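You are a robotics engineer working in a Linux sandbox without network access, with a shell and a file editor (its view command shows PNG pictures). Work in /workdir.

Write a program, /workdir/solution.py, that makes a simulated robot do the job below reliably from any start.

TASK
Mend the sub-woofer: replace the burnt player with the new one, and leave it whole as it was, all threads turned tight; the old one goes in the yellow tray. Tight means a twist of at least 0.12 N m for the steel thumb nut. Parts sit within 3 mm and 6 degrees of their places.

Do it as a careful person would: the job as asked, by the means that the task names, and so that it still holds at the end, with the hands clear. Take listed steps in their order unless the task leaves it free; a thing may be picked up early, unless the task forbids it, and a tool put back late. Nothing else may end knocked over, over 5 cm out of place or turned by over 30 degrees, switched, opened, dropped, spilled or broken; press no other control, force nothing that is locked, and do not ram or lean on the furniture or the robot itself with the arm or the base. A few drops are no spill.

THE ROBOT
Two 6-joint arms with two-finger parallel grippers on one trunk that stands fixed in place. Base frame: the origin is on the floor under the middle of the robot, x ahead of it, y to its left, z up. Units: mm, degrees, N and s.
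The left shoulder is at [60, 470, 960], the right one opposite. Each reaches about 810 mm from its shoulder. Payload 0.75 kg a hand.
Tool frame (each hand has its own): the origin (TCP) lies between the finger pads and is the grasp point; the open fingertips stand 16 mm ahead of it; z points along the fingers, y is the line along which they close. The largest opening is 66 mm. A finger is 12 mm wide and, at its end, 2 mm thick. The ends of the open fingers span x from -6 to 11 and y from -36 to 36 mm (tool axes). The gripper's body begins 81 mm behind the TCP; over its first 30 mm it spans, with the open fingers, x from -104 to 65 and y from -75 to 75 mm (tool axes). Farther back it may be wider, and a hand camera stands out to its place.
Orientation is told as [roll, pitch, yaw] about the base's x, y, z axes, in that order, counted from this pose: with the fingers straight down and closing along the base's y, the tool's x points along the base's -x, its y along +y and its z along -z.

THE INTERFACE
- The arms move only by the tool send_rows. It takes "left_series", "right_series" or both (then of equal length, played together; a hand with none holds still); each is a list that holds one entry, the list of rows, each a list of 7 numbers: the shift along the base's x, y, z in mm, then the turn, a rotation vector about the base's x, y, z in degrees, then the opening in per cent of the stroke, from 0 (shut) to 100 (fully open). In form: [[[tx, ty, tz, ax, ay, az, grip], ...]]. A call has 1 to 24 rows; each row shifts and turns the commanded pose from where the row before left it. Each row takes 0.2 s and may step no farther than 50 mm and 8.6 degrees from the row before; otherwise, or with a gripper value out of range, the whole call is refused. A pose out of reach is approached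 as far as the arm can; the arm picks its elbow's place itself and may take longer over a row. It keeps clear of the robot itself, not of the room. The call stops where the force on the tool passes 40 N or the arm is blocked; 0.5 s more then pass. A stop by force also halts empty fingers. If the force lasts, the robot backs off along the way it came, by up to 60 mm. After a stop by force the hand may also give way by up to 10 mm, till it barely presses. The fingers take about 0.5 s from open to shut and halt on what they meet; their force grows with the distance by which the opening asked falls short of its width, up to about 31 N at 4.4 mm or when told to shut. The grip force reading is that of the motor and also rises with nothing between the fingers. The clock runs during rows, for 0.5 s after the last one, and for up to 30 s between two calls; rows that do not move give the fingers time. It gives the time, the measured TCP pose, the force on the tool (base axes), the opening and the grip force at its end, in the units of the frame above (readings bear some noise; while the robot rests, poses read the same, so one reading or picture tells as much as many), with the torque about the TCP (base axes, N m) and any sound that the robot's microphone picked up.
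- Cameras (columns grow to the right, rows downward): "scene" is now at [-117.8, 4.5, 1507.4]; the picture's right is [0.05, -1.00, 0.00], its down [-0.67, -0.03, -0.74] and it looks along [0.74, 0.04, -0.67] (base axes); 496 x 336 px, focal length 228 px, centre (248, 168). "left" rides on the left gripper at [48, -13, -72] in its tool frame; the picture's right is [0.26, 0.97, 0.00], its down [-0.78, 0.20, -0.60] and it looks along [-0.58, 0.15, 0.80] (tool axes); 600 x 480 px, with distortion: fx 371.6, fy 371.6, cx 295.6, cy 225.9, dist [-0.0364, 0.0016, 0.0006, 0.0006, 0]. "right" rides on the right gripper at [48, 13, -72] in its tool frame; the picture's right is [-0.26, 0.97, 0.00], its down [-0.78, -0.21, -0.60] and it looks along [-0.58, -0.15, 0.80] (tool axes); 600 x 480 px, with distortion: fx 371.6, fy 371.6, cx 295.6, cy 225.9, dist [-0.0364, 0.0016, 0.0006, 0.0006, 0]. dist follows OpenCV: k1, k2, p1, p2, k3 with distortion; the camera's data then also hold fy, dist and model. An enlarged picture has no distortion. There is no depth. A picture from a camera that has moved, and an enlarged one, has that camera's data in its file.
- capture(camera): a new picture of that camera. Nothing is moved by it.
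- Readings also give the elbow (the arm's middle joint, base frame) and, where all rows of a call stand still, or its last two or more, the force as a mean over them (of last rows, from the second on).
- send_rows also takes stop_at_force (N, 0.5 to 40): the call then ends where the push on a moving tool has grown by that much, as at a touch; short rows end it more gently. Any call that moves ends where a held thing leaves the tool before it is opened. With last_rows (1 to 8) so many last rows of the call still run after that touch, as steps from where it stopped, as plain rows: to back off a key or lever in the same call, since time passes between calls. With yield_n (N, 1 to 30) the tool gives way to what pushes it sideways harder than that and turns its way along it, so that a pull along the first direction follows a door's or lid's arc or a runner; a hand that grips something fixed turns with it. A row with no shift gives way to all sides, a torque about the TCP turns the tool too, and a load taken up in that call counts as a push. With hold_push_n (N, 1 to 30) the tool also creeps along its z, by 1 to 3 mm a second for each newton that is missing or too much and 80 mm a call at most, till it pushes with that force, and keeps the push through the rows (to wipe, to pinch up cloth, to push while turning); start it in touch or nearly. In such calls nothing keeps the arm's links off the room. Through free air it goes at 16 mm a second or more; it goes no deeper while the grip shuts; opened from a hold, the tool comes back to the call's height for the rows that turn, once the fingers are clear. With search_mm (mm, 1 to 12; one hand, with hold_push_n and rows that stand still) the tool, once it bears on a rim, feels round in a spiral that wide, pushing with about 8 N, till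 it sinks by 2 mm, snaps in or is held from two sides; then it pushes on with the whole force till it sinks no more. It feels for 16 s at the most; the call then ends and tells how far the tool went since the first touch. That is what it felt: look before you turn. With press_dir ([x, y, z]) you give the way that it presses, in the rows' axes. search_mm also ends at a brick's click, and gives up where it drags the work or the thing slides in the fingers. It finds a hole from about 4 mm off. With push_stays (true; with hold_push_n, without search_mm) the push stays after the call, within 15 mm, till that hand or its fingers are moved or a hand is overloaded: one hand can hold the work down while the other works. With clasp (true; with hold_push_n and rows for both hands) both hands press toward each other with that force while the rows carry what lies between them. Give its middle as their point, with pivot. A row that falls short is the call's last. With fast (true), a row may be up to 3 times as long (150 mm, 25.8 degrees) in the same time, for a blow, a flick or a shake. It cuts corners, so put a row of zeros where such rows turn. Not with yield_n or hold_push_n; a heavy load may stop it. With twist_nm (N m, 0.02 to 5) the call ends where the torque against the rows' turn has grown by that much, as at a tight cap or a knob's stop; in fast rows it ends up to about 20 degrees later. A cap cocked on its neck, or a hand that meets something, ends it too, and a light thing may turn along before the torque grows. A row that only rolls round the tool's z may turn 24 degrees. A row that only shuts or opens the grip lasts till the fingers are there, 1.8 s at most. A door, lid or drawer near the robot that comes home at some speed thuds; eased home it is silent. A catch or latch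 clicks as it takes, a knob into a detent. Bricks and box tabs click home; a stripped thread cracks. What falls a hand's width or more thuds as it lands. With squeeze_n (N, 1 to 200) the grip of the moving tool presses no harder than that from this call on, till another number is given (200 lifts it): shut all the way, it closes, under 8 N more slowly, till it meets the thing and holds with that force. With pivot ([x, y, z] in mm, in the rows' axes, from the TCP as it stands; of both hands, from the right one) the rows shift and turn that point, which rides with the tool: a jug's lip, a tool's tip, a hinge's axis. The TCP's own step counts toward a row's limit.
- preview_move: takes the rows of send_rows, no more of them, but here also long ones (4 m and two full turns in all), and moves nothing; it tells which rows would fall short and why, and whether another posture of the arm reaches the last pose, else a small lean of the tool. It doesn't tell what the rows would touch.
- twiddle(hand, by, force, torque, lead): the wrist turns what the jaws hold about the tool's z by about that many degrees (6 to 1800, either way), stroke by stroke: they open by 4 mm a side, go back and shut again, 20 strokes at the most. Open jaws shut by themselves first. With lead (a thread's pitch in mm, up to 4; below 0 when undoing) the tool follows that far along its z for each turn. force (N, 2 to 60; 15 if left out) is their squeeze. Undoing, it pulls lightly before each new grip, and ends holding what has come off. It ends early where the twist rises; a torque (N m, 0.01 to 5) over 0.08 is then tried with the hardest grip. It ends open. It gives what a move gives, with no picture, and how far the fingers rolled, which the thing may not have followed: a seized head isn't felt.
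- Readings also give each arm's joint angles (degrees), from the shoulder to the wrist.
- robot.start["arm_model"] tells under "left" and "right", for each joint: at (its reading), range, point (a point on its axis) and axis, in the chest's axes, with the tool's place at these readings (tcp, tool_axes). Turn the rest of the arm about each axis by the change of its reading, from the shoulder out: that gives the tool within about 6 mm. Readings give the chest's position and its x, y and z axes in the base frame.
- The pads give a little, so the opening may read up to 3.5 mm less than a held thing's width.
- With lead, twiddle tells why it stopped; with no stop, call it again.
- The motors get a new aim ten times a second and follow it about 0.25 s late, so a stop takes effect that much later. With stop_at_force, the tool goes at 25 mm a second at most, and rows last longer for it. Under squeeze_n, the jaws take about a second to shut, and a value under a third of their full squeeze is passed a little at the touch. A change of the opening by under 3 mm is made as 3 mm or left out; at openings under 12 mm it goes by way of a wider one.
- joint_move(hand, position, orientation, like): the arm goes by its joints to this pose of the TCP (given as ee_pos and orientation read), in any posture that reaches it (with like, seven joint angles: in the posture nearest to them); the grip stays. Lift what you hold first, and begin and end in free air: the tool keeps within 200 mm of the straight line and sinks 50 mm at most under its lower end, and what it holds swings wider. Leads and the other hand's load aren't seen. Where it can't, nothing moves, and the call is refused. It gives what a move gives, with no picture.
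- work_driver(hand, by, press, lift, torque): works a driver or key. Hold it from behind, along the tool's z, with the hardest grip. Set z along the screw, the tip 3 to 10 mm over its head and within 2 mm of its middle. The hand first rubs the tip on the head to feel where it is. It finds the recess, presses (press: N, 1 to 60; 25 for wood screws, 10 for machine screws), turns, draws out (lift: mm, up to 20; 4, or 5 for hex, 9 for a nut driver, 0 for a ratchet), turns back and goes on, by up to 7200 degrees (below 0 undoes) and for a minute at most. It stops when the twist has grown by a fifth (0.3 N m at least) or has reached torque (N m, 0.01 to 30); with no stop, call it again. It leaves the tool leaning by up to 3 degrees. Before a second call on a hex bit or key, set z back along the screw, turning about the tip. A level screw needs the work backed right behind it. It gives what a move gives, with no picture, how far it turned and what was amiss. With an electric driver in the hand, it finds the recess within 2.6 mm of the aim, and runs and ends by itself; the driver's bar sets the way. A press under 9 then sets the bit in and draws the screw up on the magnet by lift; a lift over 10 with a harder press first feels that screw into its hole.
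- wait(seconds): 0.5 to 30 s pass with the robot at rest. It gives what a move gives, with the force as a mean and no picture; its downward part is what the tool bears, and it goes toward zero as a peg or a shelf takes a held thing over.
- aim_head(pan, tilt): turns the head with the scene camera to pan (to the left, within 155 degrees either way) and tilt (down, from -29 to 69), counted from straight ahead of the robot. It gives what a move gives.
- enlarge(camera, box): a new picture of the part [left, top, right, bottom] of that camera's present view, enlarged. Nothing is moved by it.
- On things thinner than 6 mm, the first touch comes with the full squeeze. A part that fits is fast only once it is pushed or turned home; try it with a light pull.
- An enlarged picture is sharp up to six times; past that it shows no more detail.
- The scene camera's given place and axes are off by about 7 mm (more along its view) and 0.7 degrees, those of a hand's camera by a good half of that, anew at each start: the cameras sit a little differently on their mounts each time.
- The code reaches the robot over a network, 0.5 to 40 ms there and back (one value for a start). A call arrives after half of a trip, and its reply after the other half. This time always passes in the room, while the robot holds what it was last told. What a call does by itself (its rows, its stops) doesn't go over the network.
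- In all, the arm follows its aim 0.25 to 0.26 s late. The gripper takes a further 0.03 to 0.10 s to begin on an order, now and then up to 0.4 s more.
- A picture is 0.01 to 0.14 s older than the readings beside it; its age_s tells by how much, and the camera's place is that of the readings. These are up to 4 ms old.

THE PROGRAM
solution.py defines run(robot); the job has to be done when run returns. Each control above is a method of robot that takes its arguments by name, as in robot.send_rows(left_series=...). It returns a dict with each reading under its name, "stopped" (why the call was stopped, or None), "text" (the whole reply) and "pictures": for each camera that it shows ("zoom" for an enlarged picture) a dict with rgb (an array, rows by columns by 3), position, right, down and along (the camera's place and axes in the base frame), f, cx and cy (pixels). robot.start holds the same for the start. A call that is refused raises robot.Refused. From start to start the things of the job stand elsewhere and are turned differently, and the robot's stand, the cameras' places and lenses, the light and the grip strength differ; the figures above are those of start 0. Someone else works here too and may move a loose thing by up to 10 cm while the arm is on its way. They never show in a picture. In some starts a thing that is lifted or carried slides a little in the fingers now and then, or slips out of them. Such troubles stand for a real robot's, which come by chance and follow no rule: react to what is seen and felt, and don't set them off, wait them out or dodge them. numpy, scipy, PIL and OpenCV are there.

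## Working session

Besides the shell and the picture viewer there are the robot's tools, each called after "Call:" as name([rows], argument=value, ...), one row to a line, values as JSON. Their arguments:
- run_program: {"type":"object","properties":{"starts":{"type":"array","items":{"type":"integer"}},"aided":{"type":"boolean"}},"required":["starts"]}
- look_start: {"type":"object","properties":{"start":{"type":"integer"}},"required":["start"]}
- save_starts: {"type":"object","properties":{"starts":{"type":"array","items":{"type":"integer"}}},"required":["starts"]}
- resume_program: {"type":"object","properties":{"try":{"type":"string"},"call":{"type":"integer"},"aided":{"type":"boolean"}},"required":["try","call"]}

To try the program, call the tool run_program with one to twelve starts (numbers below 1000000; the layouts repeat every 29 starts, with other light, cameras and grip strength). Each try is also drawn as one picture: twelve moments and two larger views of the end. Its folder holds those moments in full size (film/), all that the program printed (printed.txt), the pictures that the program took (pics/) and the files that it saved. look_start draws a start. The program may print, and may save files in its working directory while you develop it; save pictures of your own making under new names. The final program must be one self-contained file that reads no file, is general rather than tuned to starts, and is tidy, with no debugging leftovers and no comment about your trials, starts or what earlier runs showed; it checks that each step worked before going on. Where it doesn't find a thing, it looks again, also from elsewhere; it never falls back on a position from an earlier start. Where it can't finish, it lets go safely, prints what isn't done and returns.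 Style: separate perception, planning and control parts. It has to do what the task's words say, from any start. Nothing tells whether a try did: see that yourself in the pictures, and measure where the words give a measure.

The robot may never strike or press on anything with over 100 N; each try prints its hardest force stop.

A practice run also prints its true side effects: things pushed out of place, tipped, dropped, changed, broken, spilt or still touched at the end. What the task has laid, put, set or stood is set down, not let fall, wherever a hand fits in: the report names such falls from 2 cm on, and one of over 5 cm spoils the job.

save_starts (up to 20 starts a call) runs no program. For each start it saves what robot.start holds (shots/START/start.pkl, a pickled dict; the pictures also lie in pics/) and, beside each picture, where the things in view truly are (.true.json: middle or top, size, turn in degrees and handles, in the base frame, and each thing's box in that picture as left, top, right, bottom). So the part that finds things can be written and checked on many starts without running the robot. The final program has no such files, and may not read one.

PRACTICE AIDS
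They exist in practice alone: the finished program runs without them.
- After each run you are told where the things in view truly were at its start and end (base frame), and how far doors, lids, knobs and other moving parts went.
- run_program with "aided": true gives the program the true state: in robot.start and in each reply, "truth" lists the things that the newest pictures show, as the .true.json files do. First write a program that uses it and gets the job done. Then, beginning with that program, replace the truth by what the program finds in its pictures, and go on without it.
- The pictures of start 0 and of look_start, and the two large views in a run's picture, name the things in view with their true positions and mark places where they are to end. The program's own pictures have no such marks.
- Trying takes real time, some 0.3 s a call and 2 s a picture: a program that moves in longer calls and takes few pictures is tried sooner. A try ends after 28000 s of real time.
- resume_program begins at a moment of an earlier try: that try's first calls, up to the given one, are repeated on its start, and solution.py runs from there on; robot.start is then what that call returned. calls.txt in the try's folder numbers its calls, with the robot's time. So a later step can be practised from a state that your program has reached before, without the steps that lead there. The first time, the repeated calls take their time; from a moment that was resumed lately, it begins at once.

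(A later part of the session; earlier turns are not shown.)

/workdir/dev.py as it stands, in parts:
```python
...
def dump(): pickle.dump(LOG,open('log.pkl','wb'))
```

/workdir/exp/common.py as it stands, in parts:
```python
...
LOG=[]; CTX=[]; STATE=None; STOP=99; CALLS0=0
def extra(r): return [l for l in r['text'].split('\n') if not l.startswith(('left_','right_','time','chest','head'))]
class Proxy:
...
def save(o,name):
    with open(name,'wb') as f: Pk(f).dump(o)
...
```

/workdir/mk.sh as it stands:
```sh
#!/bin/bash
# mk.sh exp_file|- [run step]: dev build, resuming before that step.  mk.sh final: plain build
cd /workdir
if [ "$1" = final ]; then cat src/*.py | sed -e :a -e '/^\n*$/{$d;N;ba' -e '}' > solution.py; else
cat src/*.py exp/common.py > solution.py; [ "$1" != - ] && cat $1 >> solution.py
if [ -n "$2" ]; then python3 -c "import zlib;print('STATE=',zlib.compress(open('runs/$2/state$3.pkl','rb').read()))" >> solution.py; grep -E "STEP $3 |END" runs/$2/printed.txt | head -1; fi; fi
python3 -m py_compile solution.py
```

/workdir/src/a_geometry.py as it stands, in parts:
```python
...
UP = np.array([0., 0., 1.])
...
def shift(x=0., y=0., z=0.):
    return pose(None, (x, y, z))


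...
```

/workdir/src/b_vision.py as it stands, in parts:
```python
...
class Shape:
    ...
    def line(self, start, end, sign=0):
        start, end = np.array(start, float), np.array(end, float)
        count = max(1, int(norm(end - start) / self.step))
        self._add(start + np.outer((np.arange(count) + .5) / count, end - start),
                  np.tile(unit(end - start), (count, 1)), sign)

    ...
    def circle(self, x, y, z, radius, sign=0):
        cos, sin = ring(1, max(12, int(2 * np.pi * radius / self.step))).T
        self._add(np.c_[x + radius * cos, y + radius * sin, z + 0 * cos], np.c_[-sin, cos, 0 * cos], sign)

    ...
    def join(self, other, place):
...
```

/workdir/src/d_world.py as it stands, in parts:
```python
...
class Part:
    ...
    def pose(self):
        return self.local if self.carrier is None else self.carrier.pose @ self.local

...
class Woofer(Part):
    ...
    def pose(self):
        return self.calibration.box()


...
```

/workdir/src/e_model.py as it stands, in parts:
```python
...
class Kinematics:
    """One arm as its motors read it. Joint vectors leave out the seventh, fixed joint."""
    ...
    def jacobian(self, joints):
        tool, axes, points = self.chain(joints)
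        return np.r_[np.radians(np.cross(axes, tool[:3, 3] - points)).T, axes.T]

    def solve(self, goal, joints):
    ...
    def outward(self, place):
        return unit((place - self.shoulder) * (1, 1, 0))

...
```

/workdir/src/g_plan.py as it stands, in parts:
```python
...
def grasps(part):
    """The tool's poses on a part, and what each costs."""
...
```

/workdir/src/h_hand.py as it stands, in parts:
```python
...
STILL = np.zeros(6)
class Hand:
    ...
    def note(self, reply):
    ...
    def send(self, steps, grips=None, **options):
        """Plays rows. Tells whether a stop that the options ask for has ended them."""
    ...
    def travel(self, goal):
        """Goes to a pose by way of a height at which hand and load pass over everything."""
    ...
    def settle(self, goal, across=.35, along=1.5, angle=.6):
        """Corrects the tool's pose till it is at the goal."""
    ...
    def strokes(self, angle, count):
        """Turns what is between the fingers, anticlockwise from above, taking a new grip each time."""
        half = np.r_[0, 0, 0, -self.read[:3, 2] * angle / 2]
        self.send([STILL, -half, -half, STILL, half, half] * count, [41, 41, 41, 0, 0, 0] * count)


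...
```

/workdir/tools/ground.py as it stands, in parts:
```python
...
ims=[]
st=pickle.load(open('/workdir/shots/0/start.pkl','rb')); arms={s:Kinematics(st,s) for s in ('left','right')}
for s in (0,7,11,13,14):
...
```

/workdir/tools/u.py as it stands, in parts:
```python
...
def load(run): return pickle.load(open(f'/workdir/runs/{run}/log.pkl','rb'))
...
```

```bash
cd /workdir && ls runs | tail -8 && grep -v "joints allow" runs/019_start0/printed.txt | cut -c1-170 | head -120; grep -m2 "joints allow" runs/019_start0/printed.txt | cut -c1-400
```

```text
018_start1
018_start10
018_start11
018_start13
018_start14
018_start22
018_start7
019_start0
   0    0 STEP 0 find the things
  16   17   sight m0.81 n1043 [ 1.4  3.9  4.5 -3. ]
  18   22   sight m0.79 n1064 [-0.8  2.7  0.3  4. ]
  20   28   sight m0.81 n1086 [ 0.1 -0.8 -2.1 -0. ]
  22   33   sight m0.75 n978 [-0.2  0.5  1.7 -0.5]
  24   36   sight m0.75 n862 [ 0.3  0.  -0.  -0.3]
  34   50   sight m0.81 n1136 [-2.1 -1.5  0.3 -0.4]
  36   55   sight m0.76 n1089 [ 0.9  0.6 -0.5  0.2]
  38   61   sight m0.80 n1023 [-1.  -0.5 -0.1 -0.3]
  40   66   sight m0.77 n987 [-0.   0.1 -0.2 -0. ]
  42   68   sight m0.74 n887 [-0.1  0.  -0.  -0. ]
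  43   75   see yellow tray 0.73 [ 380.4 -103.4  740.7]
  45   75   see yellow tray 0.76 [ 3.6 -3.4 -3.3  0.3]
  45   75   see new player 0.56 [598.2 -69.1 740. ]
  47   75   see new player 0.70 [-1.9  0.9  2.5 -0.3]
  47   75 STEP 1 bring the sub-woofer within reach
  49   83   sight m0.57 n258 [ 0.2  0.   0.  -0.1]
  60  101   settle 7 [-0.1  0.5 -0.5  0.  -0.  -0. ] slack 18
  81  121   sight m0.66 n230 [ 1.2 -1.2 -0.1  0.9]
  81  121 STEP 2 pull off knob 1
  83  126   sight m0.75 n596 [ 0.4 -0.  -0.5  0.2]
  98  144   pull (15, 32) True Fmin -7.7 w 17.0
 101  145   load m0.26 n62 [0. 0. 0. 0. 0. 0.] w 17.0
 104  150   load m0.29 n61 [0. 0. 0. 0. 0. 0.] w 17.0
 116  163   sink left -0.7 xy [-0.9 -0. ] F [-6.7  1.4  9. ]
 126  171   see knob 1 0.72 [-0.2  1.   0.4  0. ]
 126  171 STEP 3 pull off knob 2
 128  176   sight m0.72 n561 [-0.4  0.5  0.2 -0.4]
 135  186   settle 7 [ 0.2  0.3  1.  -0.1 -0.2  0.1] slack 128
 148  199   pull (15, 32) True Fmin -10.1 w 17.0
 151  201   load m0.29 n61 [0. 0. 0. 0. 0. 0.] w 17.0
 154  206   load m0.33 n61 [0. 0. 0. 0. 0. 0.] w 17.0
 160  212   sink left 0.1 xy [-0.5 -0.1] F [ 2.7 -3.9 10.7]
 173  223   see knob 2 0.71 [-0.8  0.9  0.3  0. ]
 173  223 STEP 4 pull off knob 3
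 175  228   sight m0.74 n430 [-0.3  0.6  0.1 -0. ]
 191  246   pull (15, 32) True Fmin -17.3 w 17.0
 194  248   load m0.37 n54 [-0.8  1.   1.8 -0.8  3.3  0.1] w 17.0
 197  253   load m0.33 n55 [0. 0. 0. 0. 0. 0.] w 17.0
 213  269   sink left -1.4 xy [-2.1  0.4] F [-1.5  0.9  9.8]
 222  277   see knob 3 0.69 [-2.   0.2  1.9 -0. ]
 222  277 STEP 5 lift off the face panel
 225  285   sight m0.71 n340 [-2.   2.1 -0.   1.2]
 231  296   settle 6 [ 0.2 -0.3 -0.8  0.1  0.1 -0. ] slack 35
 245  309   pull (19, 32) True Fmin -16.9 w 57.3
 247  311   load m0.50 n229 [-1.4  1.   0.8 -1.2 -0.6 -0.3] w 57.3
 250  319   load m0.57 n230 [ 0.1 -0.1 -0.  -0.2 -0.1 -0.1] w 57.3
 260  331   sink left -0.5 xy [ 1.5 -0.5] F [-7.6  0.   8.7]
 268  338   see face panel 0.62 [-0.7 -0.1  0.2 -0. ]
 268  338 END
   1    3   ! None left joints allow a turn about the tool's z of: [180.0, -160.0]
   2    7   ! None right joints allow a turn about the tool's z of: [160.0, -180.0]
```

```bash
cd /workdir && grep -rhi -m2 "short" runs/*/printed.txt | cut -c1-400 | head -8; grep -n -i "short" old/*.py | head
```

```text
(no output)
```

```bash
cd /workdir && sed -i "s/('left_','right_','time','chest','head'))\]/('left_','right_','left joints','right joints','time','chest','head '))]/" exp/common.py && grep -n "def extra" exp/common.py && cat > exp/s.py <<'E'
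STOP=12
E
./mk.sh exp/s.py 019_start0 6
```

```text
5:def extra(r): return [l for l in r['text'].split('\n') if not l.startswith(('left_','right_','left joints','right joints','time','chest','head '))]
 268  338 END
```

Call:
resume_program(try="019_start0", call=268, aided=true)

```text
start 0: the program ran to its end; ended at 873 s after 262 calls; force stops 0; side effects: sub cabinet was pushed out of place; picture: runs/020_start0/film.png
truly, at the start (base frame, mm): new player middle [597.0, -63.0, 756.0], turned 128.0 degrees; sub-woofer face panel middle [495.0, 100.0, 870.0], turned -90.0 degrees; black control knob middle [419.0, 138.0, 890.0], turned -90.0 degrees; black control knob middle [455.0, 138.0, 890.0], turned -90.0 degrees; black control knob middle [491.0, 138.0, 890.0], turned -90.0 degrees; burnt player middle [465.0, 62.0, 866.0], turned -90.0 degrees; yellow tray top [383.0, -103.0, 744.0], turned 105.0 degrees; small sub-woofer middle [495.0, 100.0, 817.0], turned -90.0 degrees; yellow tray middle [383.0, -103.0, 751.0], turned 105.0 degrees
truly, at the end (base frame, mm): new player middle [597.0, -63.0, 756.0], turned 128.0 degrees; clamp frame middle [409.0, 131.0, 861.0], turned -91.0 degrees; steel thumb nut middle [367.0, 169.0, 856.0], turned -128.0 degrees; steel thumb nut middle [462.0, 130.0, 875.0], turned 36.0 degrees; sub-woofer face panel middle [391.0, 369.0, 760.0], turned 1.0 degrees; burnt player middle [408.0, 132.0, 866.0], turned -91.0 degrees; yellow tray top [383.0, -103.0, 744.0], turned 105.0 degrees; small sub-woofer middle [439.0, 169.0, 817.0], turned -91.0 degrees; yellow tray middle [383.0, -103.0, 751.0], turned 105.0 degrees; sub-woofer leaflet middle [759.0, 217.0, 873.0], turned -98.0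 degrees; rear right speaker middle [575.0, 475.0, 792.0], turned -90.0 degrees
t m0.65 n512 [-0.3  0.8  0.1 -0.4]
 321  494   sight m0.66 n514 [-0.   1.   0.1 -0.4]
 326  506   pull (3, 9) False Fmin -10.9 w 19.8
 329  508   sight m0.72 n495 [-0.6  2.2 -0.1 -0.9]
 333  518   pull (3, 9) False Fmin -10.9 w 19.5
 336  520   sight m0.68 n500 [-0.1  0.8  0.1 -0.4]
 340  530   pull (3, 9) False Fmin -12.4 w 19.8
 343  533   sight m0.63 n501 [-0.   0.7  0.1 -0.4]
 348  545   pull (3, 9) False Fmin -11.9 w 19.5
 351  547   sight m0.61 n510 [ 0.2  1.2  0.1 -0.4]
 361  561   settle 10 [-0.1 -0.2 -1.   0.1 -0.1  0.1] slack 132
 364  569   pull (3, 9) False Fmin -10.0 w 19.5
 367  571   sight m0.61 n513 [ 0.   1.2  0.1 -0.5]
 373  580   settle 6 [ 0.1 -0.   0.7  0.  -0.1  0.1] slack 134
 377  589   pull (3, 9) True Fmin -4.9 w 19.8
 381  592   pull (16, 14) True Fmin -4.8 w 19.8
 384  594   load m0.11 n68 [0. 0. 0. 0. 0. 0.] w 19.8
 388  600   load m0.05 n65 [0. 0. 0. 0. 0. 0.] w 19.5
 389  600   sight m0.76 n337 [-0.2  0.7 -0.1 -0.3]
 401  614   sink left -2.3 xy [0.8 0.1] F [-3.5  1.9  8.4]
 409  621   sight m0.66 n460 [-0.4  0.4  0.1  0.1]
 409  621   see thumb nut 1 0.80 [-0.2  1.2  3.1  0. ]
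 409  621 STEP 7 undo thumb nut 2
 412  628   sight m0.64 n568 [ 1.4 -0.8 -0.2  0.3]
 424  647   settle 10 [ 1.   0.7  2.3 -0.1 -0.1  0.1] slack 58
 430  673   sight m0.61 n419 [-1.2  0.1  0.1  0.2]
 440  687   settle 10 [-2.6  0.4 -1.4  0.2  0.5  0.1] slack 57
 445  713   sight m0.62 n400 [0.3 1.3 0.2 0.3]
 455  727   settle 10 [-0.4  0.4 -0.3  0.1  0.3 -0.2] slack 58
 460  752   sight m0.64 n402 [ 0.2  0.8  0.2 -0. ]
 470  767   settle 10 [ 0.2 -0.4  0.3  0.   0.1  0.1] slack 59
 475  791   sight m0.63 n421 [0.2 0.4 0.1 0.1]
 481  804   pull (3, 9) False Fmin -13.2 w 19.2
 484  806   sight m0.65 n428 [0.1 0.5 0.1 0.1]
 490  815   settle 6 [-0.1  0.2 -0.2  0.1 -0.   0.4] slack 58
 492  821   pull (3, 9) False Fmin -13.8 w 19.5
 495  823   sight m0.65 n438 [-0.5  0.5  0.   0.3]
 505  838   settle 10 [-0.2  0.3  0.6  0.1  0.1 -0. ] slack 59
 508  846   pull (3, 9) False Fmin -12.5 w 19.2
 511  848   sight m0.61 n417 [0.2 1.5 0.  0. ]
 518  858   settle 7 [-0.  -0.1  0.4 -0.1  0.   0.1] slack 59
 523  868   pull (3, 9) True Fmin -4.2 w 0.0
 529  872   pull (16, 14) True Fmin -5.1 w 0.0
    ~~~~~~^^^^^^^^^^^^^^^^^^^^^^^
  File "solution.py", line 1619, in unscrew
    self.lift(hand, nut, hold, 14)
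    ~~~~~~~~~^^^^^^^^^^^^^^^^^^^^^
  File "solution.py", line 1510, in lift
    raise Lost(part)
<run_path>.Lost: the thumb nut 2 is not where it was expected
```

```bash
cd /workdir && ls runs | tail -3 && cut -c1-150 runs/020_start0/printed.txt | head -16; awk '$1>=409' runs/020_start0/rows.txt | cut -c1-175 | awk 'NR<=32 || NR>=92'
```

```text
018_start7
019_start0
020_start0
 268    0 STEP 6 undo thumb nut 1
 270  343   sight m0.67 n743 [-1.2  1.4 -0.5  0.8]
 285  365   settle 10 [-0.7 -0.6  1.  -0.1  0.2 -0.1] slack 119
 291  393   sight m0.62 n504 [-0.4  1.8  0.1 -1. ]
 301  408   settle 10 [-0.2  1.  -0.2  0.3  0.3  0.1] slack 122
 306  433   sight m0.64 n504 [-0.2  0.9  0.2 -0.5]
 313  462   sight m0.65 n512 [-0.3  0.8  0.1 -0.4]
 321  494   sight m0.66 n514 [-0.   1.   0.1 -0.4]
 326  506   pull (3, 9) False Fmin -10.9 w 19.8
 329  508   sight m0.72 n495 [-0.6  2.2 -0.1 -0.9]
 333  518   pull (3, 9) False Fmin -10.9 w 19.5
 336  520   sight m0.68 n500 [-0.1  0.8  0.1 -0.4]
 340  530   pull (3, 9) False Fmin -12.4 w 19.8
 343  533   sight m0.63 n501 [-0.   0.7  0.1 -0.4]
 348  545   pull (3, 9) False Fmin -11.9 w 19.5
 351  547   sight m0.61 n510 [ 0.2  1.2  0.1 -0.4]
411 628.0 l 27 [ 95.1 -40.5   5.5   2.3  -2.3 112.3] tip [ 26.3 -41.4 163.5] F [ 1.3 -0.4  3.2] Tz -0.02 w 35.5 lag [ -1.2   3.  -10.9   1.1   2.3   0.5]
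413 631.1 l 8 [ -1.    4.1 -24.2  -2.2   0.2   0.7] tip [ 22.4 -35.2 126.3] F [ 7.6 -6.9 -0.2] Tz -0.02 w 35.5 lag [0.1 0.9 2.2 0.2 1.7 0.4]
414 632.9 l 6 [ 1.9 -2.2 13.  -0.9 -0.7  0. ] tip [ 24.  -37.3 138. ] F [-1.   0.6 -2.9] Tz 0.00 w 35.5 lag [ 0.5  0.7  3.6 -0.   1.2  0.4]
415 634.4 l 5 [ 0.3 -0.1 -9.5 -0.2 -0.4 -0. ] tip [ 24.  -37.  129.2] F [ 3.8 -2.3 -1. ] Tz -0.01 w 35.5 lag [ 0.4 -0.5 -0.6  0.1  0.1 -0. ]
416 635.9 l 4 [ 0.3 -0.5 -0.6  0.1  0.1 -0. ] tip [ 25.  -37.4 130.2] F [ 6.  -5.6  0. ] Tz -0.02 w 35.5 lag [-0.2 -0.5 -2.3  0.3  0.4 -0.1]
417 637.2 l 4 [-0.6  0.  -1.6  0.2  0.3 -0. ] tip [ 24.9 -37.2 130.9] F [-4.4  4.  -2.7] Tz -0.02 w 35.5 lag [-0.7 -0.7 -4.6  0.4  0.5 -0.1]
418 638.6 l 4 [-0.5 -0.1 -2.4  0.1  0.2 -0. ] tip [ 24.8 -38.3 130.9] F [-3.7  2.9 -1.4] Tz -0.01 w 35.5 lag [-1.   0.2 -7.   0.6  0.8 -0. ]
419 639.9 l 4 [-0.3  0.8 -2.3  0.2  0.2  0.1] tip [ 24.5 -36.6 129.5] F [ 0.7 -0.8  1. ] Tz 0.03 w 35.5 lag [-1.1 -0.7 -7.9  0.8  0.8 -0.2]
420 641.3 l 4 [-0.1 -0.9 -0.9  0.1  0.1 -0.2] tip [ 25.1 -38.4 128.7] F [ 1.8 -1.6  2.1] Tz -0.02 w 35.5 lag [-1.7  0.3 -8.1  0.7  0.9 -0.2]
421 642.6 l 4 [-0.6  1.   0.  -0.   0.   0.1] tip [ 23.6 -37.4 126. ] F [ 6.2 -4.1  0.7] Tz 0.00 w 35.5 lag [-0.9  0.2 -5.4  0.5  0.7 -0.1]
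422 644.0 l 4 [ 0.8 -0.1  2.5 -0.2 -0.2  0.1] tip [ 24.7 -36.9 126.6] F [ 8.  -5.6 -0.4] Tz -0.01 w 35.5 lag [-1.1 -0.3 -3.5  0.4  0.5 -0.1]
423 645.3 l 4 [-0.3 -0.4  1.8 -0.1 -0.2 -0. ] tip [ 24.2 -36.6 126.7] F [ 5.1 -3.1 -1.4] Tz -0.03 w 35.5 lag [-1.1 -1.  -1.9  0.3  0.2 -0.1]
424 646.8 l 4 [ 0.1 -0.7  1.7 -0.1 -0.3 -0. ] tip [ 23.4 -38.2 126.2] F [ 2.8 -3.2 -3. ] Tz 0.00 w 35.5 lag [-0.1 -0.2  0.4  0.2  0.1 -0.1]
425 647.7 l 1 [0. 0. 0. 0. 0. 0.] tip [ 22.9 -38.2 126.4] F [ 1.6 -1.2 -0.3] Tz -0.02 w 19.8 lag [ 0.4  0.  -0.2 -0.1 -0.1  0. ]
428 671.8 l 72 [0. 0. 0. 0. 0. 0.] tip [ 23.2 -38.7 134.2] F [ 5.5 -5.1  6.8] Tz 0.01 w 19.5 lag [ 0.2  0.5 -7.9  0.3 -0.   0.4]
429 672.7 l 1 [0. 0. 0. 0. 0. 0.] tip [ 24.4 -39.5 134. ] F [ 4.2 -3.8  1. ] Tz -0.02 w 27.5 lag [-0.9  1.2 -7.7  0.4  0.4 -0.1]
431 675.0 l 4 [-0.7  1.7 -4.4  0.4  0.3  0.1] tip [ 24.  -37.1 129.9] F [ 1.7 -0.7  0.4] Tz -0.01 w 27.5 lag [-0.4  0.6 -8.1  0.4  0.5 -0. ]
432 676.4 l 4 [ 0.4 -0.3  0.  -0.1  0.1  0.2] tip [ 25.6 -36.9 131.5] F [-7.4  6.8 -0.6] Tz 0.00 w 27.5 lag [-1.6  0.1 -9.6  0.5  0.5 -0.1]
433 677.7 l 4 [-1.2 -0.5 -1.7  0.1  0.  -0. ] tip [ 24.  -37.9 129.9] F [-2.2  1.8  0.7] Tz 0.00 w 27.5 lag [-1.2  0.5 -9.8  0.5  0.6 -0.1]
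434 679.1 l 4 [ 0.4  0.4  0.   0.1  0.  -0. ] tip [ 23.9 -37.5 129.9] F [-4.3  3.6  0.1] Tz 0.01 w 27.5 lag [-0.7  0.5 -9.8  0.5  0.6 -0.2]
435 680.4 l 4 [ 0.5  0.1  0.  -0.   0.  -0. ] tip [ 24.8 -38.  129.9] F [ 2.5 -2.6  1.9] Tz 0.00 w 27.5 lag [-1.   1.1 -9.7  0.6  0.8 -0.2]
436 681.8 l 4 [-0.4  0.6  0.   0.1  0.2 -0. ] tip [ 23.5 -37.  129.6] F [-6.1  4.8 -0.2] Tz -0.01 w 27.5 lag [-0.2  0.7 -9.5  0.5  0.6 -0.2]
437 683.1 l 4 [ 0.8 -0.4  0.  -0.1 -0.1 -0. ] tip [ 24.2 -37.4 130.5] F [-4.2  3.6  0.8] Tz -0.01 w 27.5 lag [ -0.1   0.6 -10.4   0.5   0.7  -0.2]
438 684.5 l 4 [ 0.1 -0.  -0.9 -0.   0.   0.1] tip [ 25.5 -38.2 130.5] F [ 1.2 -1.1  2.2] Tz -0.01 w 27.5 lag [ -1.2   1.4 -11.1   0.7   0.9  -0.1]
439 685.8 l 4 [-1.1  0.8 -0.8  0.2  0.3  0. ] tip [ 22.4 -36.4 127.3] F [-1.9  2.2  0. ] Tz -0.02 w 27.5 lag [ 0.7  0.4 -8.8  0.4  0.4 -0.1]
440 687.2 l 4 [ 2.  -1.1  2.5 -0.2 -0.6  0.1] tip [ 27.1 -37.8 131.1] F [ 3.1 -3.2  1.7] Tz 0.02 w 27.5 lag [ -1.8   0.8 -10.    0.6   0.9   0.1]
443 711.6 l 72 [0. 0. 0. 0. 0. 0.] tip [ 25.1 -37.2 129.9] F [ 1.7 -0.9  7. ] Tz 0.00 w 19.8 lag [ 1.8 -0.6  1.1 -0.3 -0.6  0.2]
444 712.6 l 1 [0. 0. 0. 0. 0. 0.] tip [ 26.6 -38.  129. ] F [ 5.6 -4.7  1.1] Tz 0.02 w 26.9 lag [ 0.5  0.1  2.1  0.  -0.1  0.1]
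446 714.9 l 4 [-1.5  1.6  1.7  0.1  0.3  0.6] tip [ 24.1 -37.6 128.9] F [ 1.6 -2.3  0.2] Tz -0.02 w 26.9 lag [ 0.6  0.1  3.8 -0.3 -0.3 -0.1]
447 716.2 l 4 [ 0.2  0.3  1.9 -0.3 -0.2 -0.2] tip [ 22.9 -36.6 125.6] F [ 4.5 -4.5 -0.6] Tz -0.03 w 26.9 lag [ 2.  -0.7  9.  -0.6 -0.8 -0.2]
448 717.8 l 5 [ 1.4 -0.9  5.2 -0.2 -0.5 -0.1] tip [ 25.  -38.  129.8] F [ 8.3 -6.8 -0.6] Tz -0.01 w 26.9 lag [ 1.4 -0.2 10.  -0.6 -0.9  0. ]
449 719.1 l 4 [-0.6  0.6  1.  -0.  -0.1  0.3] tip [ 23.8 -36.8 129.2] F [11.1 -9.2 -1.3] Tz 0.01 w 26.9 lag [ 2.  -0.8 11.6 -0.5 -0.9  0. ]
518 858.3 l 4 [ 0.4  0.1  0.9 -0.  -0.1  0. ] tip [ 24.4 -37.3 132.9] F [ 1.4 -1.7 -1.8] Tz 0.03 w 27.2 lag [ 2.5 -2.1 11.1 -1.  -1.1  0.1]
519 864.8 l 18 [0. 0. 0. 0. 0. 0.] tip [ 27.8 -37.  141.5] F [ 8.4 -5.7  6.4] Tz -0.03 w 0.0 lag [-3.2 -0.3 -8.4  0.6  0.7  0.3]
520 865.5 l 1 [ 0.9 -0.8  7.9 -0.3 -0.4 -0. ] tip [ 26.9 -37.5 143.3] F [ 5.3 -4.5  0.3] Tz -0.04 w 0.0 lag [-1.5 -0.7 -2.3  0.3  0.3 -0.1]
521 866.3 l 1 [ 0.5  0.2  3.   0.   0.  -0.2] tip [ 26.6 -37.4 143.3] F [ 0.4  0.1 -4.2] Tz 0.00 w 0.0 lag [-0.7 -0.5  0.6  0.3  0.2 -0.3]
522 867.0 l 1 [0. 0. 3. 0. 0. 0.] tip [ 25.9 -36.8 144.1] F [ 1.  -0.8 -2.9] Tz 0.01 w 0.0 lag [-0.1 -1.   2.8  0.  -0.1 -0.3]
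523 867.8 l 1 [ 1.  -0.1  3.  -0.1 -0.2 -0.2] tip [ 27.2 -37.6 149.3] F [-1.6  1.  -3.6] Tz -0.01 w 0.0 lag [-0.4 -0.3  0.6  0.1 -0.1 -0.1]
524 868.5 l 1 [ 0.8 -0.7  7.9 -0.3 -0.4 -0. ] tip [ 28.7 -38.8 155.2] F [ 9.7 -8.  -0.6] Tz -0.01 w 0.0 lag [-0.9  0.1  2.8  0.1 -0.  -0.1]
525 869.3 l 1 [-0.8  0.7  3.   0.1  0.2 -0. ] tip [ 27. -38. 158.] F [ 1.2 -1.3 -4.6] Tz 0.01 w 0.0 lag [-0.1 -0.1  3.   0.  -0.3 -0.1]
526 870.0 l 1 [0.1 0.2 3.  0.  0.  0. ] tip [ 27.4 -38.  160.6] F [ 1.  -0.5 -4.5] Tz 0.02 w 0.0 lag [-0.4  0.2  3.4  0.  -0.2 -0.1]
527 870.8 l 1 [-0.1  0.2  3.   0.   0.   0. ] tip [ 27.3 -37.7 162.7] F [ 1.7 -0.9 -3.2] Tz 0.00 w 0.0 lag [-0.5  0.1  4.3 -0.  -0.3 -0.1]
528 871.6 l 1 [-0.1  0.   3.   0.   0.   0. ] tip [ 27.  -37.5 164.8] F [ 2.6 -0.9 -5.1] Tz 0.01 w 0.0 lag [-0.3 -0.   5.2 -0.  -0.3 -0.1]
529 872.4 l 1 [ 0.1 -0.1  3.   0.   0.   0. ] tip [ 27.8 -38.4 169.5] F [ 3.  -2.4 -3.3] Tz 0.00 w 0.0 lag [-1.   0.8  3.5  0.1 -0.1 -0.1]
530 873.3 l 1 [0. 0. 0. 0. 0. 0.] tip [ 27.4 -38.  170. ] F [ 1.3 -0.6 -4.3] Tz 0.04 w 34.9 lag [-0.6  0.4  3.  -0.  -0.3 -0.1]
```

View /workdir/runs/020_start0/film.png

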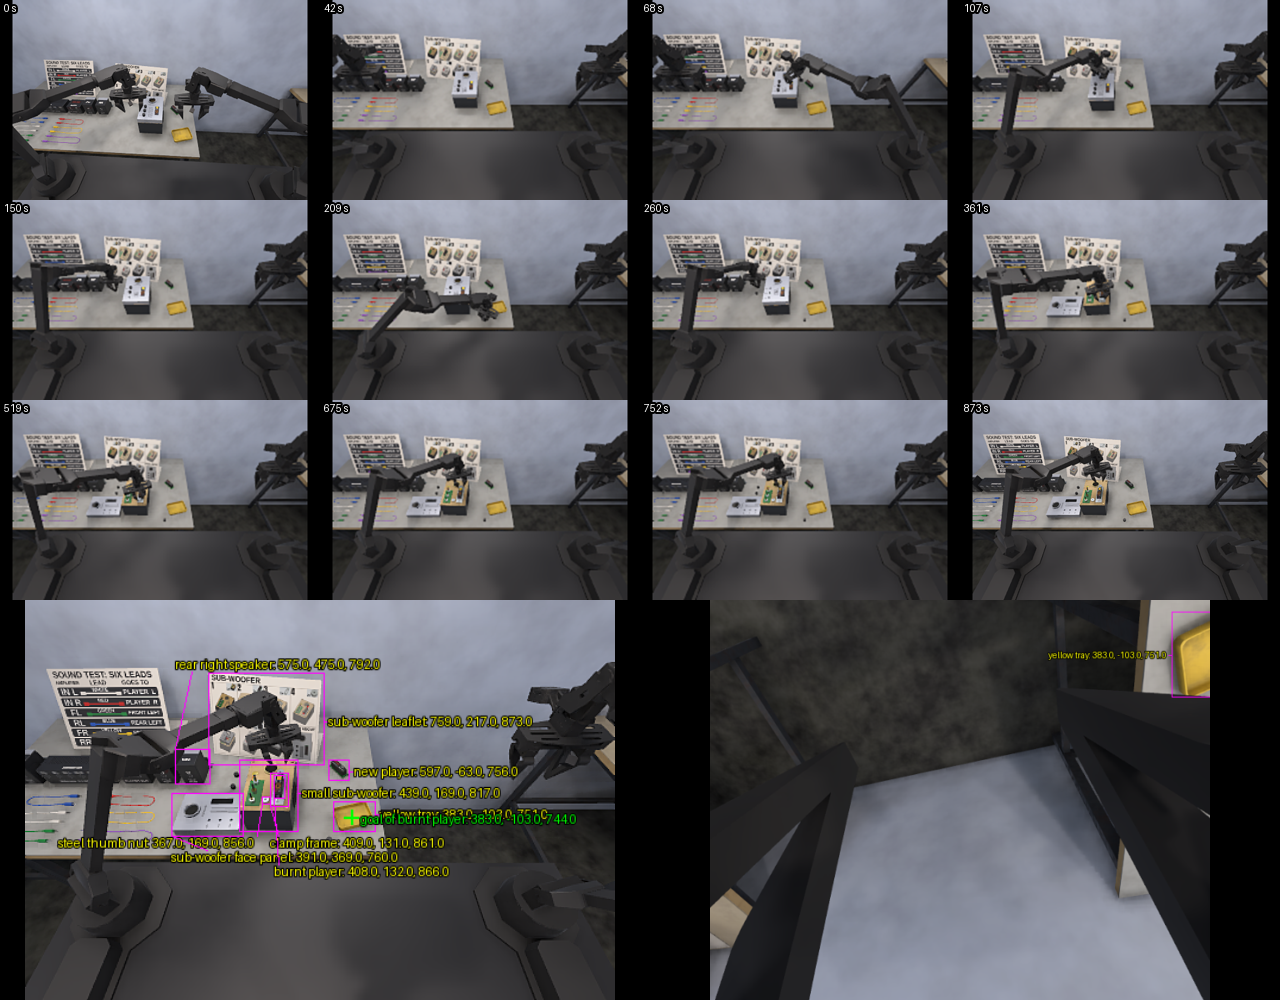

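```bash
cd /workdir && cat > exp/id.py <<'E'
STOP=6
def after(job):
    h=job.hands['left']; nut=job.bench.nuts[1]; D=[]
    hold=grasps(nut)[0][0]
    h.travel(shift(z=50)@nut.pose@hold)
    def rec(tag):
        D.append(dict(tag=tag,t=PX.t,aim=h.aim,read=h.read,q=h.joints,F=h.force,T=h.torque,w=h.opening))
    def go(rows,tag,**k): h.send([np.r_[r,np.zeros(6-len(r))] for r in rows],**k); rec(tag)
    def wait(s): h.note(PX.wait(seconds=s)); rec('wait')
    print(PX.last['text'])
    rec('start'); wait(2); wait(8); wait(20)
    out=h.arm.outward(h.read[:3,3]); tan=np.cross(UP,out)
    for name,d,n in (('z',1.5*UP,8),('rad',.6*out,6),('tan',.5*tan,6)):
        for sg,m in ((1,n),(-1,2*n),(1,n)):
            for _ in range(m): go([sg*d,STILL,STILL],name)
        wait(10)
    for _ in range(6): go([3*UP,STILL,STILL,-3*UP],'updown')
    for _ in range(6): go([-3*UP,STILL,STILL,3*UP],'downup')
    wait(10)
    for _ in range(2):
        h.strokes(44,4); rec('strokes'); go([STILL,STILL],'still')
    wait(10)
    pickle.dump((D,PX.start['arm_model'] if 'arm_model' in PX.start else None),open('id.pkl','wb')); save(h.arm,'arm.pkl')
    h.send([np.r_[40*UP,0,0,0]]*2)
    try: h.send([np.r_[30*out,0,0,0]]*5)
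    except Mishap as e: print(e)
    print(PX.last['text'][:600])
E
./mk.sh exp/id.py 019_start0 6
```

```text
 268  338 END
```

Call:
resume_program(try="019_start0", call=268)

```text
start 0: the program ran to its end; ended at 555 s after 107 calls; force stops 0; side effects: sub cabinet was pushed out of place; picture: runs/021_start0/film.png
truly, at the start (base frame, mm): new player middle [597.0, -63.0, 756.0], turned 128.0 degrees; sub-woofer face panel middle [495.0, 100.0, 870.0], turned -90.0 degrees; black control knob middle [419.0, 138.0, 890.0], turned -90.0 degrees; black control knob middle [455.0, 138.0, 890.0], turned -90.0 degrees; black control knob middle [491.0, 138.0, 890.0], turned -90.0 degrees; burnt player middle [465.0, 62.0, 866.0], turned -90.0 degrees; yellow tray top [383.0, -103.0, 744.0], turned 105.0 degrees; small sub-woofer middle [495.0, 100.0, 817.0], turned -90.0 degrees; yellow tray middle [383.0, -103.0, 751.0], turned 105.0 degrees
truly, at the end (base frame, mm): new player middle [597.0, -63.0, 756.0], turned 128.0 degrees; clamp frame middle [412.0, 113.0, 861.0], turned -88.0 degrees; steel thumb nut middle [359.0, 110.0, 871.0], turned -87.0 degrees; sub-woofer face panel middle [391.0, 369.0, 760.0], turned 1.0 degrees; burnt player middle [411.0, 113.0, 866.0], turned -88.0 degrees; yellow tray top [383.0, -103.0, 744.0], turned 105.0 degrees; small sub-woofer middle [440.0, 152.0, 817.0], turned -87.0 degrees; sub-woofer leaflet middle [759.0, 217.0, 873.0], turned -98.0 degrees; yellow tray middle [383.0, -103.0, 751.0], turned 105.0 degrees; rear right speaker middle [575.0, 475.0, 792.0], turned -90.0 degrees
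 268    0 END
time: 342.6
left_ee_pos: [470.7, 119.1, 934.3]
left_orientation: [1.9, 1.1, -4.9]
left_force: [-9.2, 8.2, -2.1]
left_mean force: [-9.16, 8.35, -1.52]
left_torque: [-0.02, 0.09, -0.03]
left_grip_width: 65.9
left_grasp_force: 0.1
left_joint angles: [40.8, 42.7, 0.0, 48.5, -0.8, 90.8, 35.9]
left_elbow: [247.0, 308.1, 1140.0]
right_ee_pos: [256.2, -428.9, 1095.3]
right_orientation: [-2.3, -2.9, -0.8]
right_force: [-1.1, -0.7, 0.4]
right_mean force: [-0.08, -0.19, 0.18]
right_torque: [0.02, -0.01, -0.01]
right_grip_width: 65.9
right_grasp_force: 0.0
right_joint angles: [14.8, -31.1, 0.0, 112.1, -3.0, 96.9, 15.1]
right_elbow: [-40.3, -495.8, 1248.1]
left joints allow a turn about the tool's z of: [210.0, -140.0]
chest position: [-0.1, 0.2, 960.2]
chest axes: [[1.0, 0.0, 0.0], [0.0, 1.0, 0.0], [0.0, 0.0, 1.0]]
head pan, tilt: [-0.1, 52.1]
 375  554   ! None left hand out of reach, approached as far as the arm can: row 1 (row 1: the arm is stretched; short by 29.0 mm and 0.0 degrees)
the left arm stopped: it fell short
time: 554.5
left_ee_pos: [476.0, 117.2, 1019.3]
left_orientation: [1.1, -0.2, -4.6]
left_force: [0.4, -0.9, 0.3]
left_torque: [-0.16, -0.09, -0.05]
left_grip_width: 0.0
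left_grasp_force: 24.4
left_joint angles: [40.7, 51.2, 0.0, 15.7, -1.1, 113.6, 35.6]
left_elbow: [266.0, 292.8, 1101.0]
left hand out of reach, approached as far as the arm can: row 1 (row 1: the arm is stretched; short by 29.0 mm and 0.0 degrees)
right_ee_pos: [256.2, -428.9, 1095.3]
right_orientation: [-2.3, -2.9, -0.8]
right_force: [0.0, -0.5, -0.2]
right_torque: [0.01, 0.0, 0.02]
right_grip_width: 65.9
right_grasp_force: 0.
```

```bash
cd /workdir && cat > tools/idv.py <<'E'
import sys,pickle,glob
import numpy as np
g={}; exec(''.join(open(f).read() for f in sorted(glob.glob('src/*.py'))),g); globals().update({k:v for k,v in g.items() if not k.startswith('__')})
np.set_printoptions(precision=2, suppress=True, linewidth=200)
start=pickle.load(open('shots/0/start.pkl','rb'))
arm=Kinematics(start,'left')
D,_=pickle.load(open('runs/%s/id.pkl'%sys.argv[1],'rb'))
R=[]
for d in D:
    q=arm.solve(d['read'],d['q']); qa=arm.solve(d['aim'],q); J=arm.jacobian(q)
    tau=J[:3].T@d['F']*180/np.pi/1000+J[3:].T@d['T']
    R.append((q,qa,tau))
R=np.array(R)
import cv2
W,H=1300,250; im=np.full((H*4,W,3),255,np.uint8)
for r,j in enumerate((0,1,2,4)):
    q0=R[0,1,j]; sc=(H/2-10)/max(np.abs(R[:,1,j]-q0).max(),np.abs(R[:,0,j]-q0).max()); ts=(H/2-10)/np.abs(R[:,2,j]).max()
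    for v,c in (((R[:,0,j]-q0)*sc,(255,0,0)),((R[:,1,j]-q0)*sc,(0,0,255)),(-R[:,2,j]*ts,(0,160,0))):
        p=np.c_[20+np.arange(len(R))*(W-40)/len(R),r*H+H/2-v].astype(np.int32); cv2.polylines(im,[p],False,c,1,cv2.LINE_AA)
        for x in p: cv2.circle(im,tuple(map(int,x)),2,c,-1)
    cv2.putText(im,'j%d full %.2f deg, %.2f Nm'%(j,(H/2-10)/sc,(H/2-10)/ts),(900,r*H+15),0,.5,(0,0,0)); cv2.line(im,(0,r*H+H//2),(W,r*H+H//2),(200,200,200))
for i,d in enumerate(D):
    if i==0 or d['tag']!=D[i-1]['tag']:
        x=int(20+i*(W-40)/len(R)); cv2.line(im,(x,0),(x,4*H),(220,220,220)); cv2.putText(im,d['tag'][:3],(x,4*H-5-12*(i%2)),0,.4,(0,0,0))
cv2.imwrite('view/a.png',im)
E
python3 tools/idv.py 021_start0
```

```text
(no output)
```

View /workdir/view/a.png

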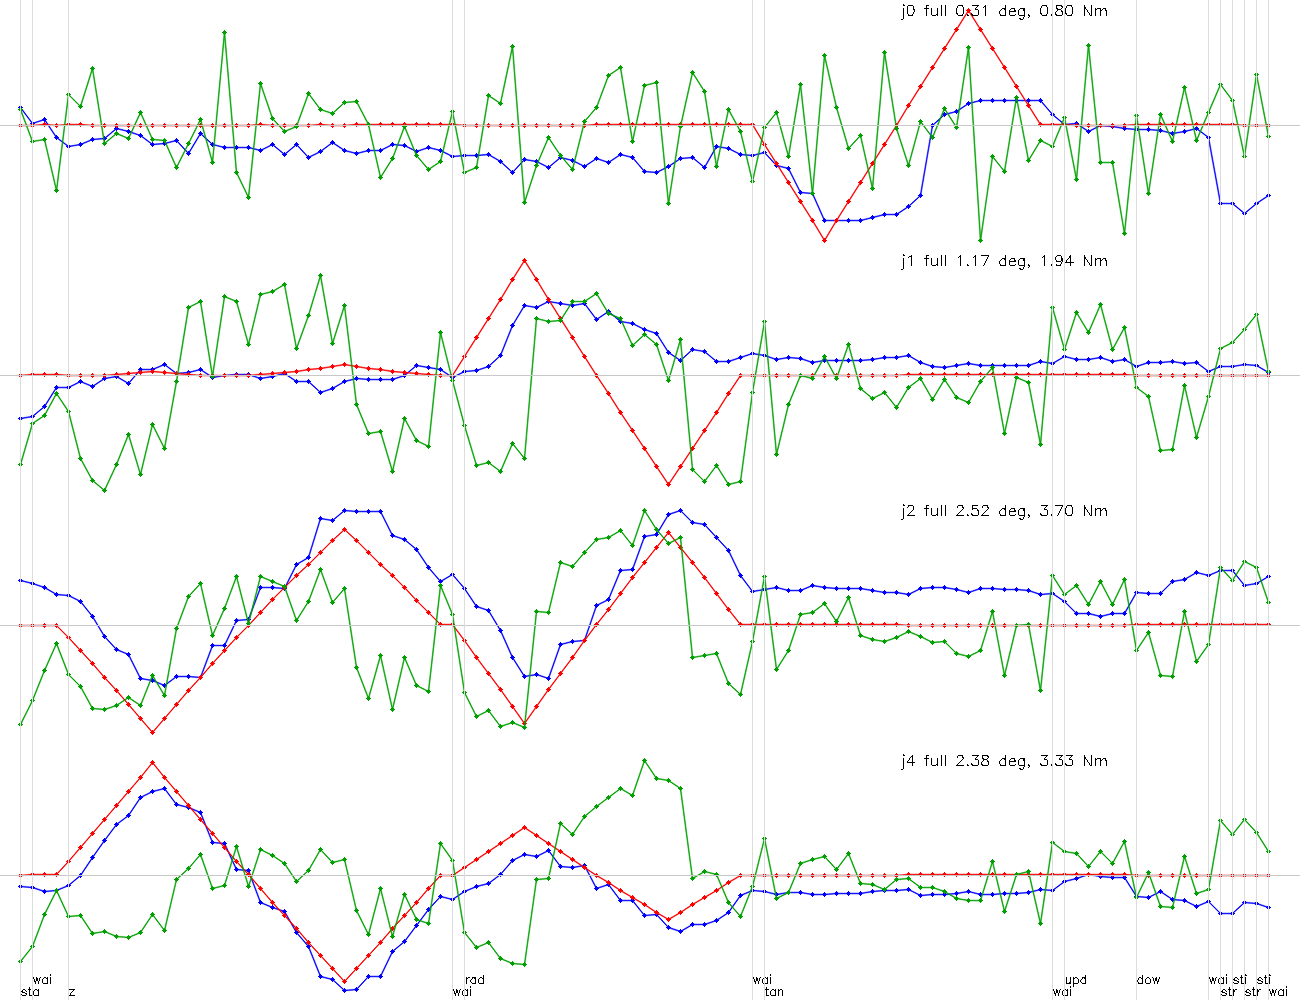

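```bash
cd /workdir
cat > /tmp/r.py <<'E'
import sys; sys.argv=['','021_start0']; exec(open('tools/idv.py').read())
lag=R[:,0]-R[:,1]; Wr=np.array([np.r_[d['F'],d['T']] for d in D])
out=arm.outward(D[0]['read'][:3,3]); tan=np.cross(UP,out); B=np.array([out,tan,UP])
Wr=np.c_[Wr[:,:3]@B.T,Wr[:,3:]@B.T]
X=np.c_[lag[:,[0,1,2,3,4]],np.ones(len(lag))]
A=np.linalg.lstsq(X,Wr,rcond=None)[0]; print(A.T); print('res',(Wr-X@A).std(0),'of',Wr.std(0))
for i in list(range(0,30))+list(range(36,62)): print(i,D[i]['tag'][:3],lag[i,[1,2,4]],(R[i,0]-R[i-1,0])[[1,2,4]],Wr[i,[0,2,4]])
E
python3 /tmp/r.py
```

```text
[[ -2.08  10.81 -23.89  -1.12 -27.81   6.29]
 [ -1.26   0.24   0.05   3.51  -0.21  -1.95]
 [ -2.12  -0.88  -7.24  -2.56  -5.12   4.39]
 [  0.02   0.02   0.01  -0.06   0.01   0.02]
 [ -0.27   0.01  -0.35   0.01  -0.06   0.21]
 [  0.06   0.01  -0.04   0.02  -0.06  -0.  ]]
res [3.91 0.5  1.11 0.02 0.1  0.02] of [6.85 0.52 1.78 0.02 0.14 0.02]
0 sta [-0.45  0.98 -0.24] [-0.47 -0.07  0.43] [-12.32  -2.1    0.06]
1 wai [-0.42  0.91 -0.26] [ 0.03 -0.07 -0.02] [-10.37  -1.     0.  ]
2 wai [-0.32  0.81 -0.34] [ 0.09 -0.1  -0.08] [-5.76 -1.   -0.  ]
3 wai [-0.12  0.66 -0.32] [ 0.2  -0.15  0.01] [-2.13 -0.4   0.03]
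4 z [-0.12  0.92 -0.51] [-0.   -0.02  0.1 ] [-6.92 -1.1  -0.16]
5 z [-0.06  1.08 -0.59] [ 0.06 -0.13  0.21] [-6.85 -2.6  -0.18]
6 z [-0.11  1.05 -0.5 ] [-0.06 -0.32  0.37] [-9.52 -3.2  -0.18]
7 z [-0.03  0.9  -0.43] [ 0.08 -0.44  0.36] [-9.24 -3.5  -0.17]
8 z [-0.02  0.9  -0.38] [ 0.02 -0.3   0.34] [-9.87 -2.7  -0.17]
9 z [-0.09  1.09 -0.5 ] [-0.07 -0.11  0.18] [-9.95 -1.8  -0.17]
10 z [ 0.04  0.87 -0.41] [ 0.14 -0.53  0.38] [-9.41 -3.1  -0.18]
11 z [ 0.02  1.14 -0.59] [ 0.   -0.04  0.12] [-6.68 -1.6  -0.16]
12 z [ 0.08  0.73 -0.24] [ 0.05 -0.1   0.06] [-9.02 -2.3  -0.17]
13 z [ 0.01  0.61 -0.27] [-0.09  0.19 -0.33] [-0.04  0.    0.11]
14 z [ 0.02  0.32 -0.05] [ 0.    0.01 -0.07] [2.04 2.4  0.19]
15 z [ 0.06 -0.01  0.16] [ 0.04 -0.03 -0.09] [4.05 2.5  0.2 ]
16 z [-0.02  0.41 -0.18] [-0.09  0.71 -0.63] [-1.74  0.1   0.03]
17 z [0.01 0.12 0.09] [ 0.02 -0.01 -0.02] [-0.48  2.8   0.18]
18 z [ 0.01  0.38 -0.17] [ 0.01  0.54 -0.55] [5.13 2.4  0.18]
19 z [0.01 0.11 0.09] [ 0.    0.02 -0.02] [-0.78  1.3   0.16]
20 z [-0.05  0.55 -0.3 ] [-0.05  0.71 -0.67] [4.73 2.6  0.19]
21 z [-0.03  0.27 -0.11] [ 0.02 -0.01 -0.1 ] [3.84 2.7  0.17]
22 z [-0.01 -0.    0.09] [ 0.03 -0.01 -0.07] [2.55 3.   0.17]
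23 z [-0.1   0.25 -0.08] [-0.07  0.52 -0.44] [-0.22  1.1   0.14]
24 z [-0.12  0.15 -0.1 ] [-0.    0.16 -0.29] [1.66 2.1  0.19]
25 z [-0.25  0.75 -0.43] [-0.11  0.86 -0.6 ] [4.98 3.2  0.23]
26 z [-0.22  0.45 -0.24] [ 0.05 -0.05 -0.08] [2.71 1.1  0.16]
27 z [-0.17  0.42 -0.18] [ 0.07  0.22 -0.21] [3.29 2.3  0.2 ]
28 z [-0.13  0.65 -0.45] [ 0.02 -0.03  0.  ] [-5.93 -0.8  -0.16]
29 z [-0.12  0.9  -0.43] [-0.01 -0.    0.29] [-9.92 -1.6  -0.25]
36 wai [-0.03  1.11 -0.5 ] [-0.08  0.15 -0.07] [ 2.07 -0.3  -0.01]
37 rad [-0.16  1.15 -0.5 ] [ 0.06 -0.31  0.16] [-9.34 -1.4  -0.17]
38 rad [-0.34  1.11 -0.56] [ 0.01 -0.39  0.1 ] [-11.61  -2.6   -0.2 ]
39 rad [-0.49  1.37 -0.67] [ 0.04 -0.1   0.06] [-10.82  -2.5   -0.18]
40 rad [-0.57  1.29 -0.64] [ 0.11 -0.44  0.19] [-13.1   -2.7   -0.19]
41 rad [-0.47  1.06 -0.52] [ 0.3  -0.59  0.29] [-13.83  -1.8   -0.18]
42 rad [-0.47  1.02 -0.56] [ 0.2  -0.42  0.13] [-14.12  -2.3   -0.2 ]
43 rad [-0.29  0.71 -0.43] [-0.02  0.06 -0.04] [-0.25  1.9   0.07]
44 rad [-0.02  0.24 -0.14] [ 0.07 -0.1   0.12] [-0.37  1.7   0.02]
45 rad [ 0.15  0.64 -0.3 ] [-0.02  0.76 -0.32] [8.56 1.6  0.2 ]
46 rad [ 0.33  0.34 -0.17] [-0.02  0.06 -0.04] [6.77 2.2  0.16]
47 rad [0.54 0.   0.03] [0.02 0.02 0.04] [8.87 1.9  0.05]
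48 rad [ 0.57  0.42 -0.27] [-0.17  0.77 -0.46] [10.94  2.2   0.18]
49 rad [ 0.83  0.2  -0.05] [0.08 0.13 0.07] [12.32  1.5   0.19]
50 rad [ 0.93  0.5  -0.21] [-0.09  0.64 -0.32] [13.6   1.2   0.18]
51 rad [ 1.09  0.18 -0.06] [-0.02  0.02  0.  ] [12.4   0.4   0.17]
52 rad [ 1.22  0.58 -0.22] [-0.06  0.74 -0.32] [17.56  0.3   0.16]
53 rad [ 1.35  0.27 -0.06] [-0.05  0.03  0.02] [14.87  0.2   0.17]
54 rad [ 1.35  0.38 -0.16] [-0.19  0.44 -0.25] [13.83 -1.1   0.04]
55 rad [ 1.08  0.82 -0.4 ] [-0.09  0.1  -0.09] [12.98  0.3   0.07]
56 rad [ 1.01  0.87 -0.39] [ 0.12 -0.28  0.16] [-1.29 -3.1  -0.13]
57 rad [ 0.8   1.18 -0.55] [-0.03 -0.03 -0.  ] [-0.53 -3.6  -0.16]
58 rad [ 0.52  1.23 -0.62] [-0.1  -0.28  0.08] [-0.97 -3.1  -0.18]
59 rad [ 0.33  1.28 -0.62] [ 0.   -0.3   0.15] [-5.16 -3.5  -0.21]
60 rad [ 0.18  1.09 -0.42] [ 0.04 -0.54  0.36] [-7.03 -3.2  -0.16]
61 wai [ 0.22  0.73 -0.32] [ 0.04 -0.36  0.1 ] [-2.18 -0.6  -0.1 ]
```

```bash
cd /workdir && cat > exp/id.py <<'E'
STOP=6
def after(job):
    h=job.hands['left']; nut=job.bench.nuts[1]; D=[]
    hold=grasps(nut)[0][0]
    h.travel(shift(z=50)@nut.pose@hold)
    def rec(tag):
        D.append(dict(tag=tag,t=PX.t,aim=h.aim,read=h.read,q=h.joints,F=np.array(PX.last.get('left_mean force',h.force)),F1=h.force,T=h.torque,w=h.opening))
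    def go(rows,tag,**k): h.send([np.r_[r,np.zeros(6-len(r))] for r in rows],**k); rec(tag)
    def wait(s): h.note(PX.wait(seconds=s)); rec('wait')
    rec('start'); wait(30)
    for _ in range(6): wait(1)
    for _ in range(8): go([STILL]*3,'still')
    for k in range(10): go([(-1)**k*.02*UP,STILL,STILL],'tiny')
    for k in range(6): go([STILL]*3,'still')
    for k in range(12):
        go([(-1)**k*5*UP]*3+[STILL,STILL],'fast'); wait(3)
    J=h.arm.jacobian(h.joints)
    for j in (4,3):
        for sg,m in ((1,5),(-1,10),(1,5)):
            for _ in range(m): go([sg*.12*J[:,j],STILL,STILL],'j%d'%j)
    pickle.dump((D,None),open('id.pkl','wb'))
E
./mk.sh exp/id.py 019_start0 6
```

```text
 268  338 END
```

Call:
resume_program(try="019_start0", call=268)

```text
start 0: the program ran to its end; ended at 517 s after 96 calls; force stops 0; side effects: sub cabinet was pushed out of place; picture: runs/022_start0/film.png
truly, at the start (base frame, mm): new player middle [597.0, -63.0, 756.0], turned 128.0 degrees; sub-woofer face panel middle [495.0, 100.0, 870.0], turned -90.0 degrees; black control knob middle [419.0, 138.0, 890.0], turned -90.0 degrees; black control knob middle [455.0, 138.0, 890.0], turned -90.0 degrees; black control knob middle [491.0, 138.0, 890.0], turned -90.0 degrees; burnt player middle [465.0, 62.0, 866.0], turned -90.0 degrees; yellow tray top [383.0, -103.0, 744.0], turned 105.0 degrees; small sub-woofer middle [495.0, 100.0, 817.0], turned -90.0 degrees; yellow tray middle [383.0, -103.0, 751.0], turned 105.0 degrees
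truly, at the end (base frame, mm): new player middle [597.0, -63.0, 756.0], turned 128.0 degrees; clamp frame middle [412.0, 113.0, 861.0], turned -88.0 degrees; steel thumb nut middle [359.0, 110.0, 871.0], turned -87.0 degrees; sub-woofer face panel middle [391.0, 369.0, 760.0], turned 1.0 degrees; burnt player middle [411.0, 113.0, 866.0], turned -88.0 degrees; yellow tray top [383.0, -103.0, 744.0], turned 105.0 degrees; small sub-woofer middle [440.0, 152.0, 817.0], turned -87.0 degrees; yellow tray middle [383.0, -103.0, 751.0], turned 105.0 degrees; sub-woofer leaflet middle [759.0, 217.0, 873.0], turned -98.0 degrees; rear right speaker middle [575.0, 475.0, 792.0], turned -90.0 degrees
 268    0 END
```

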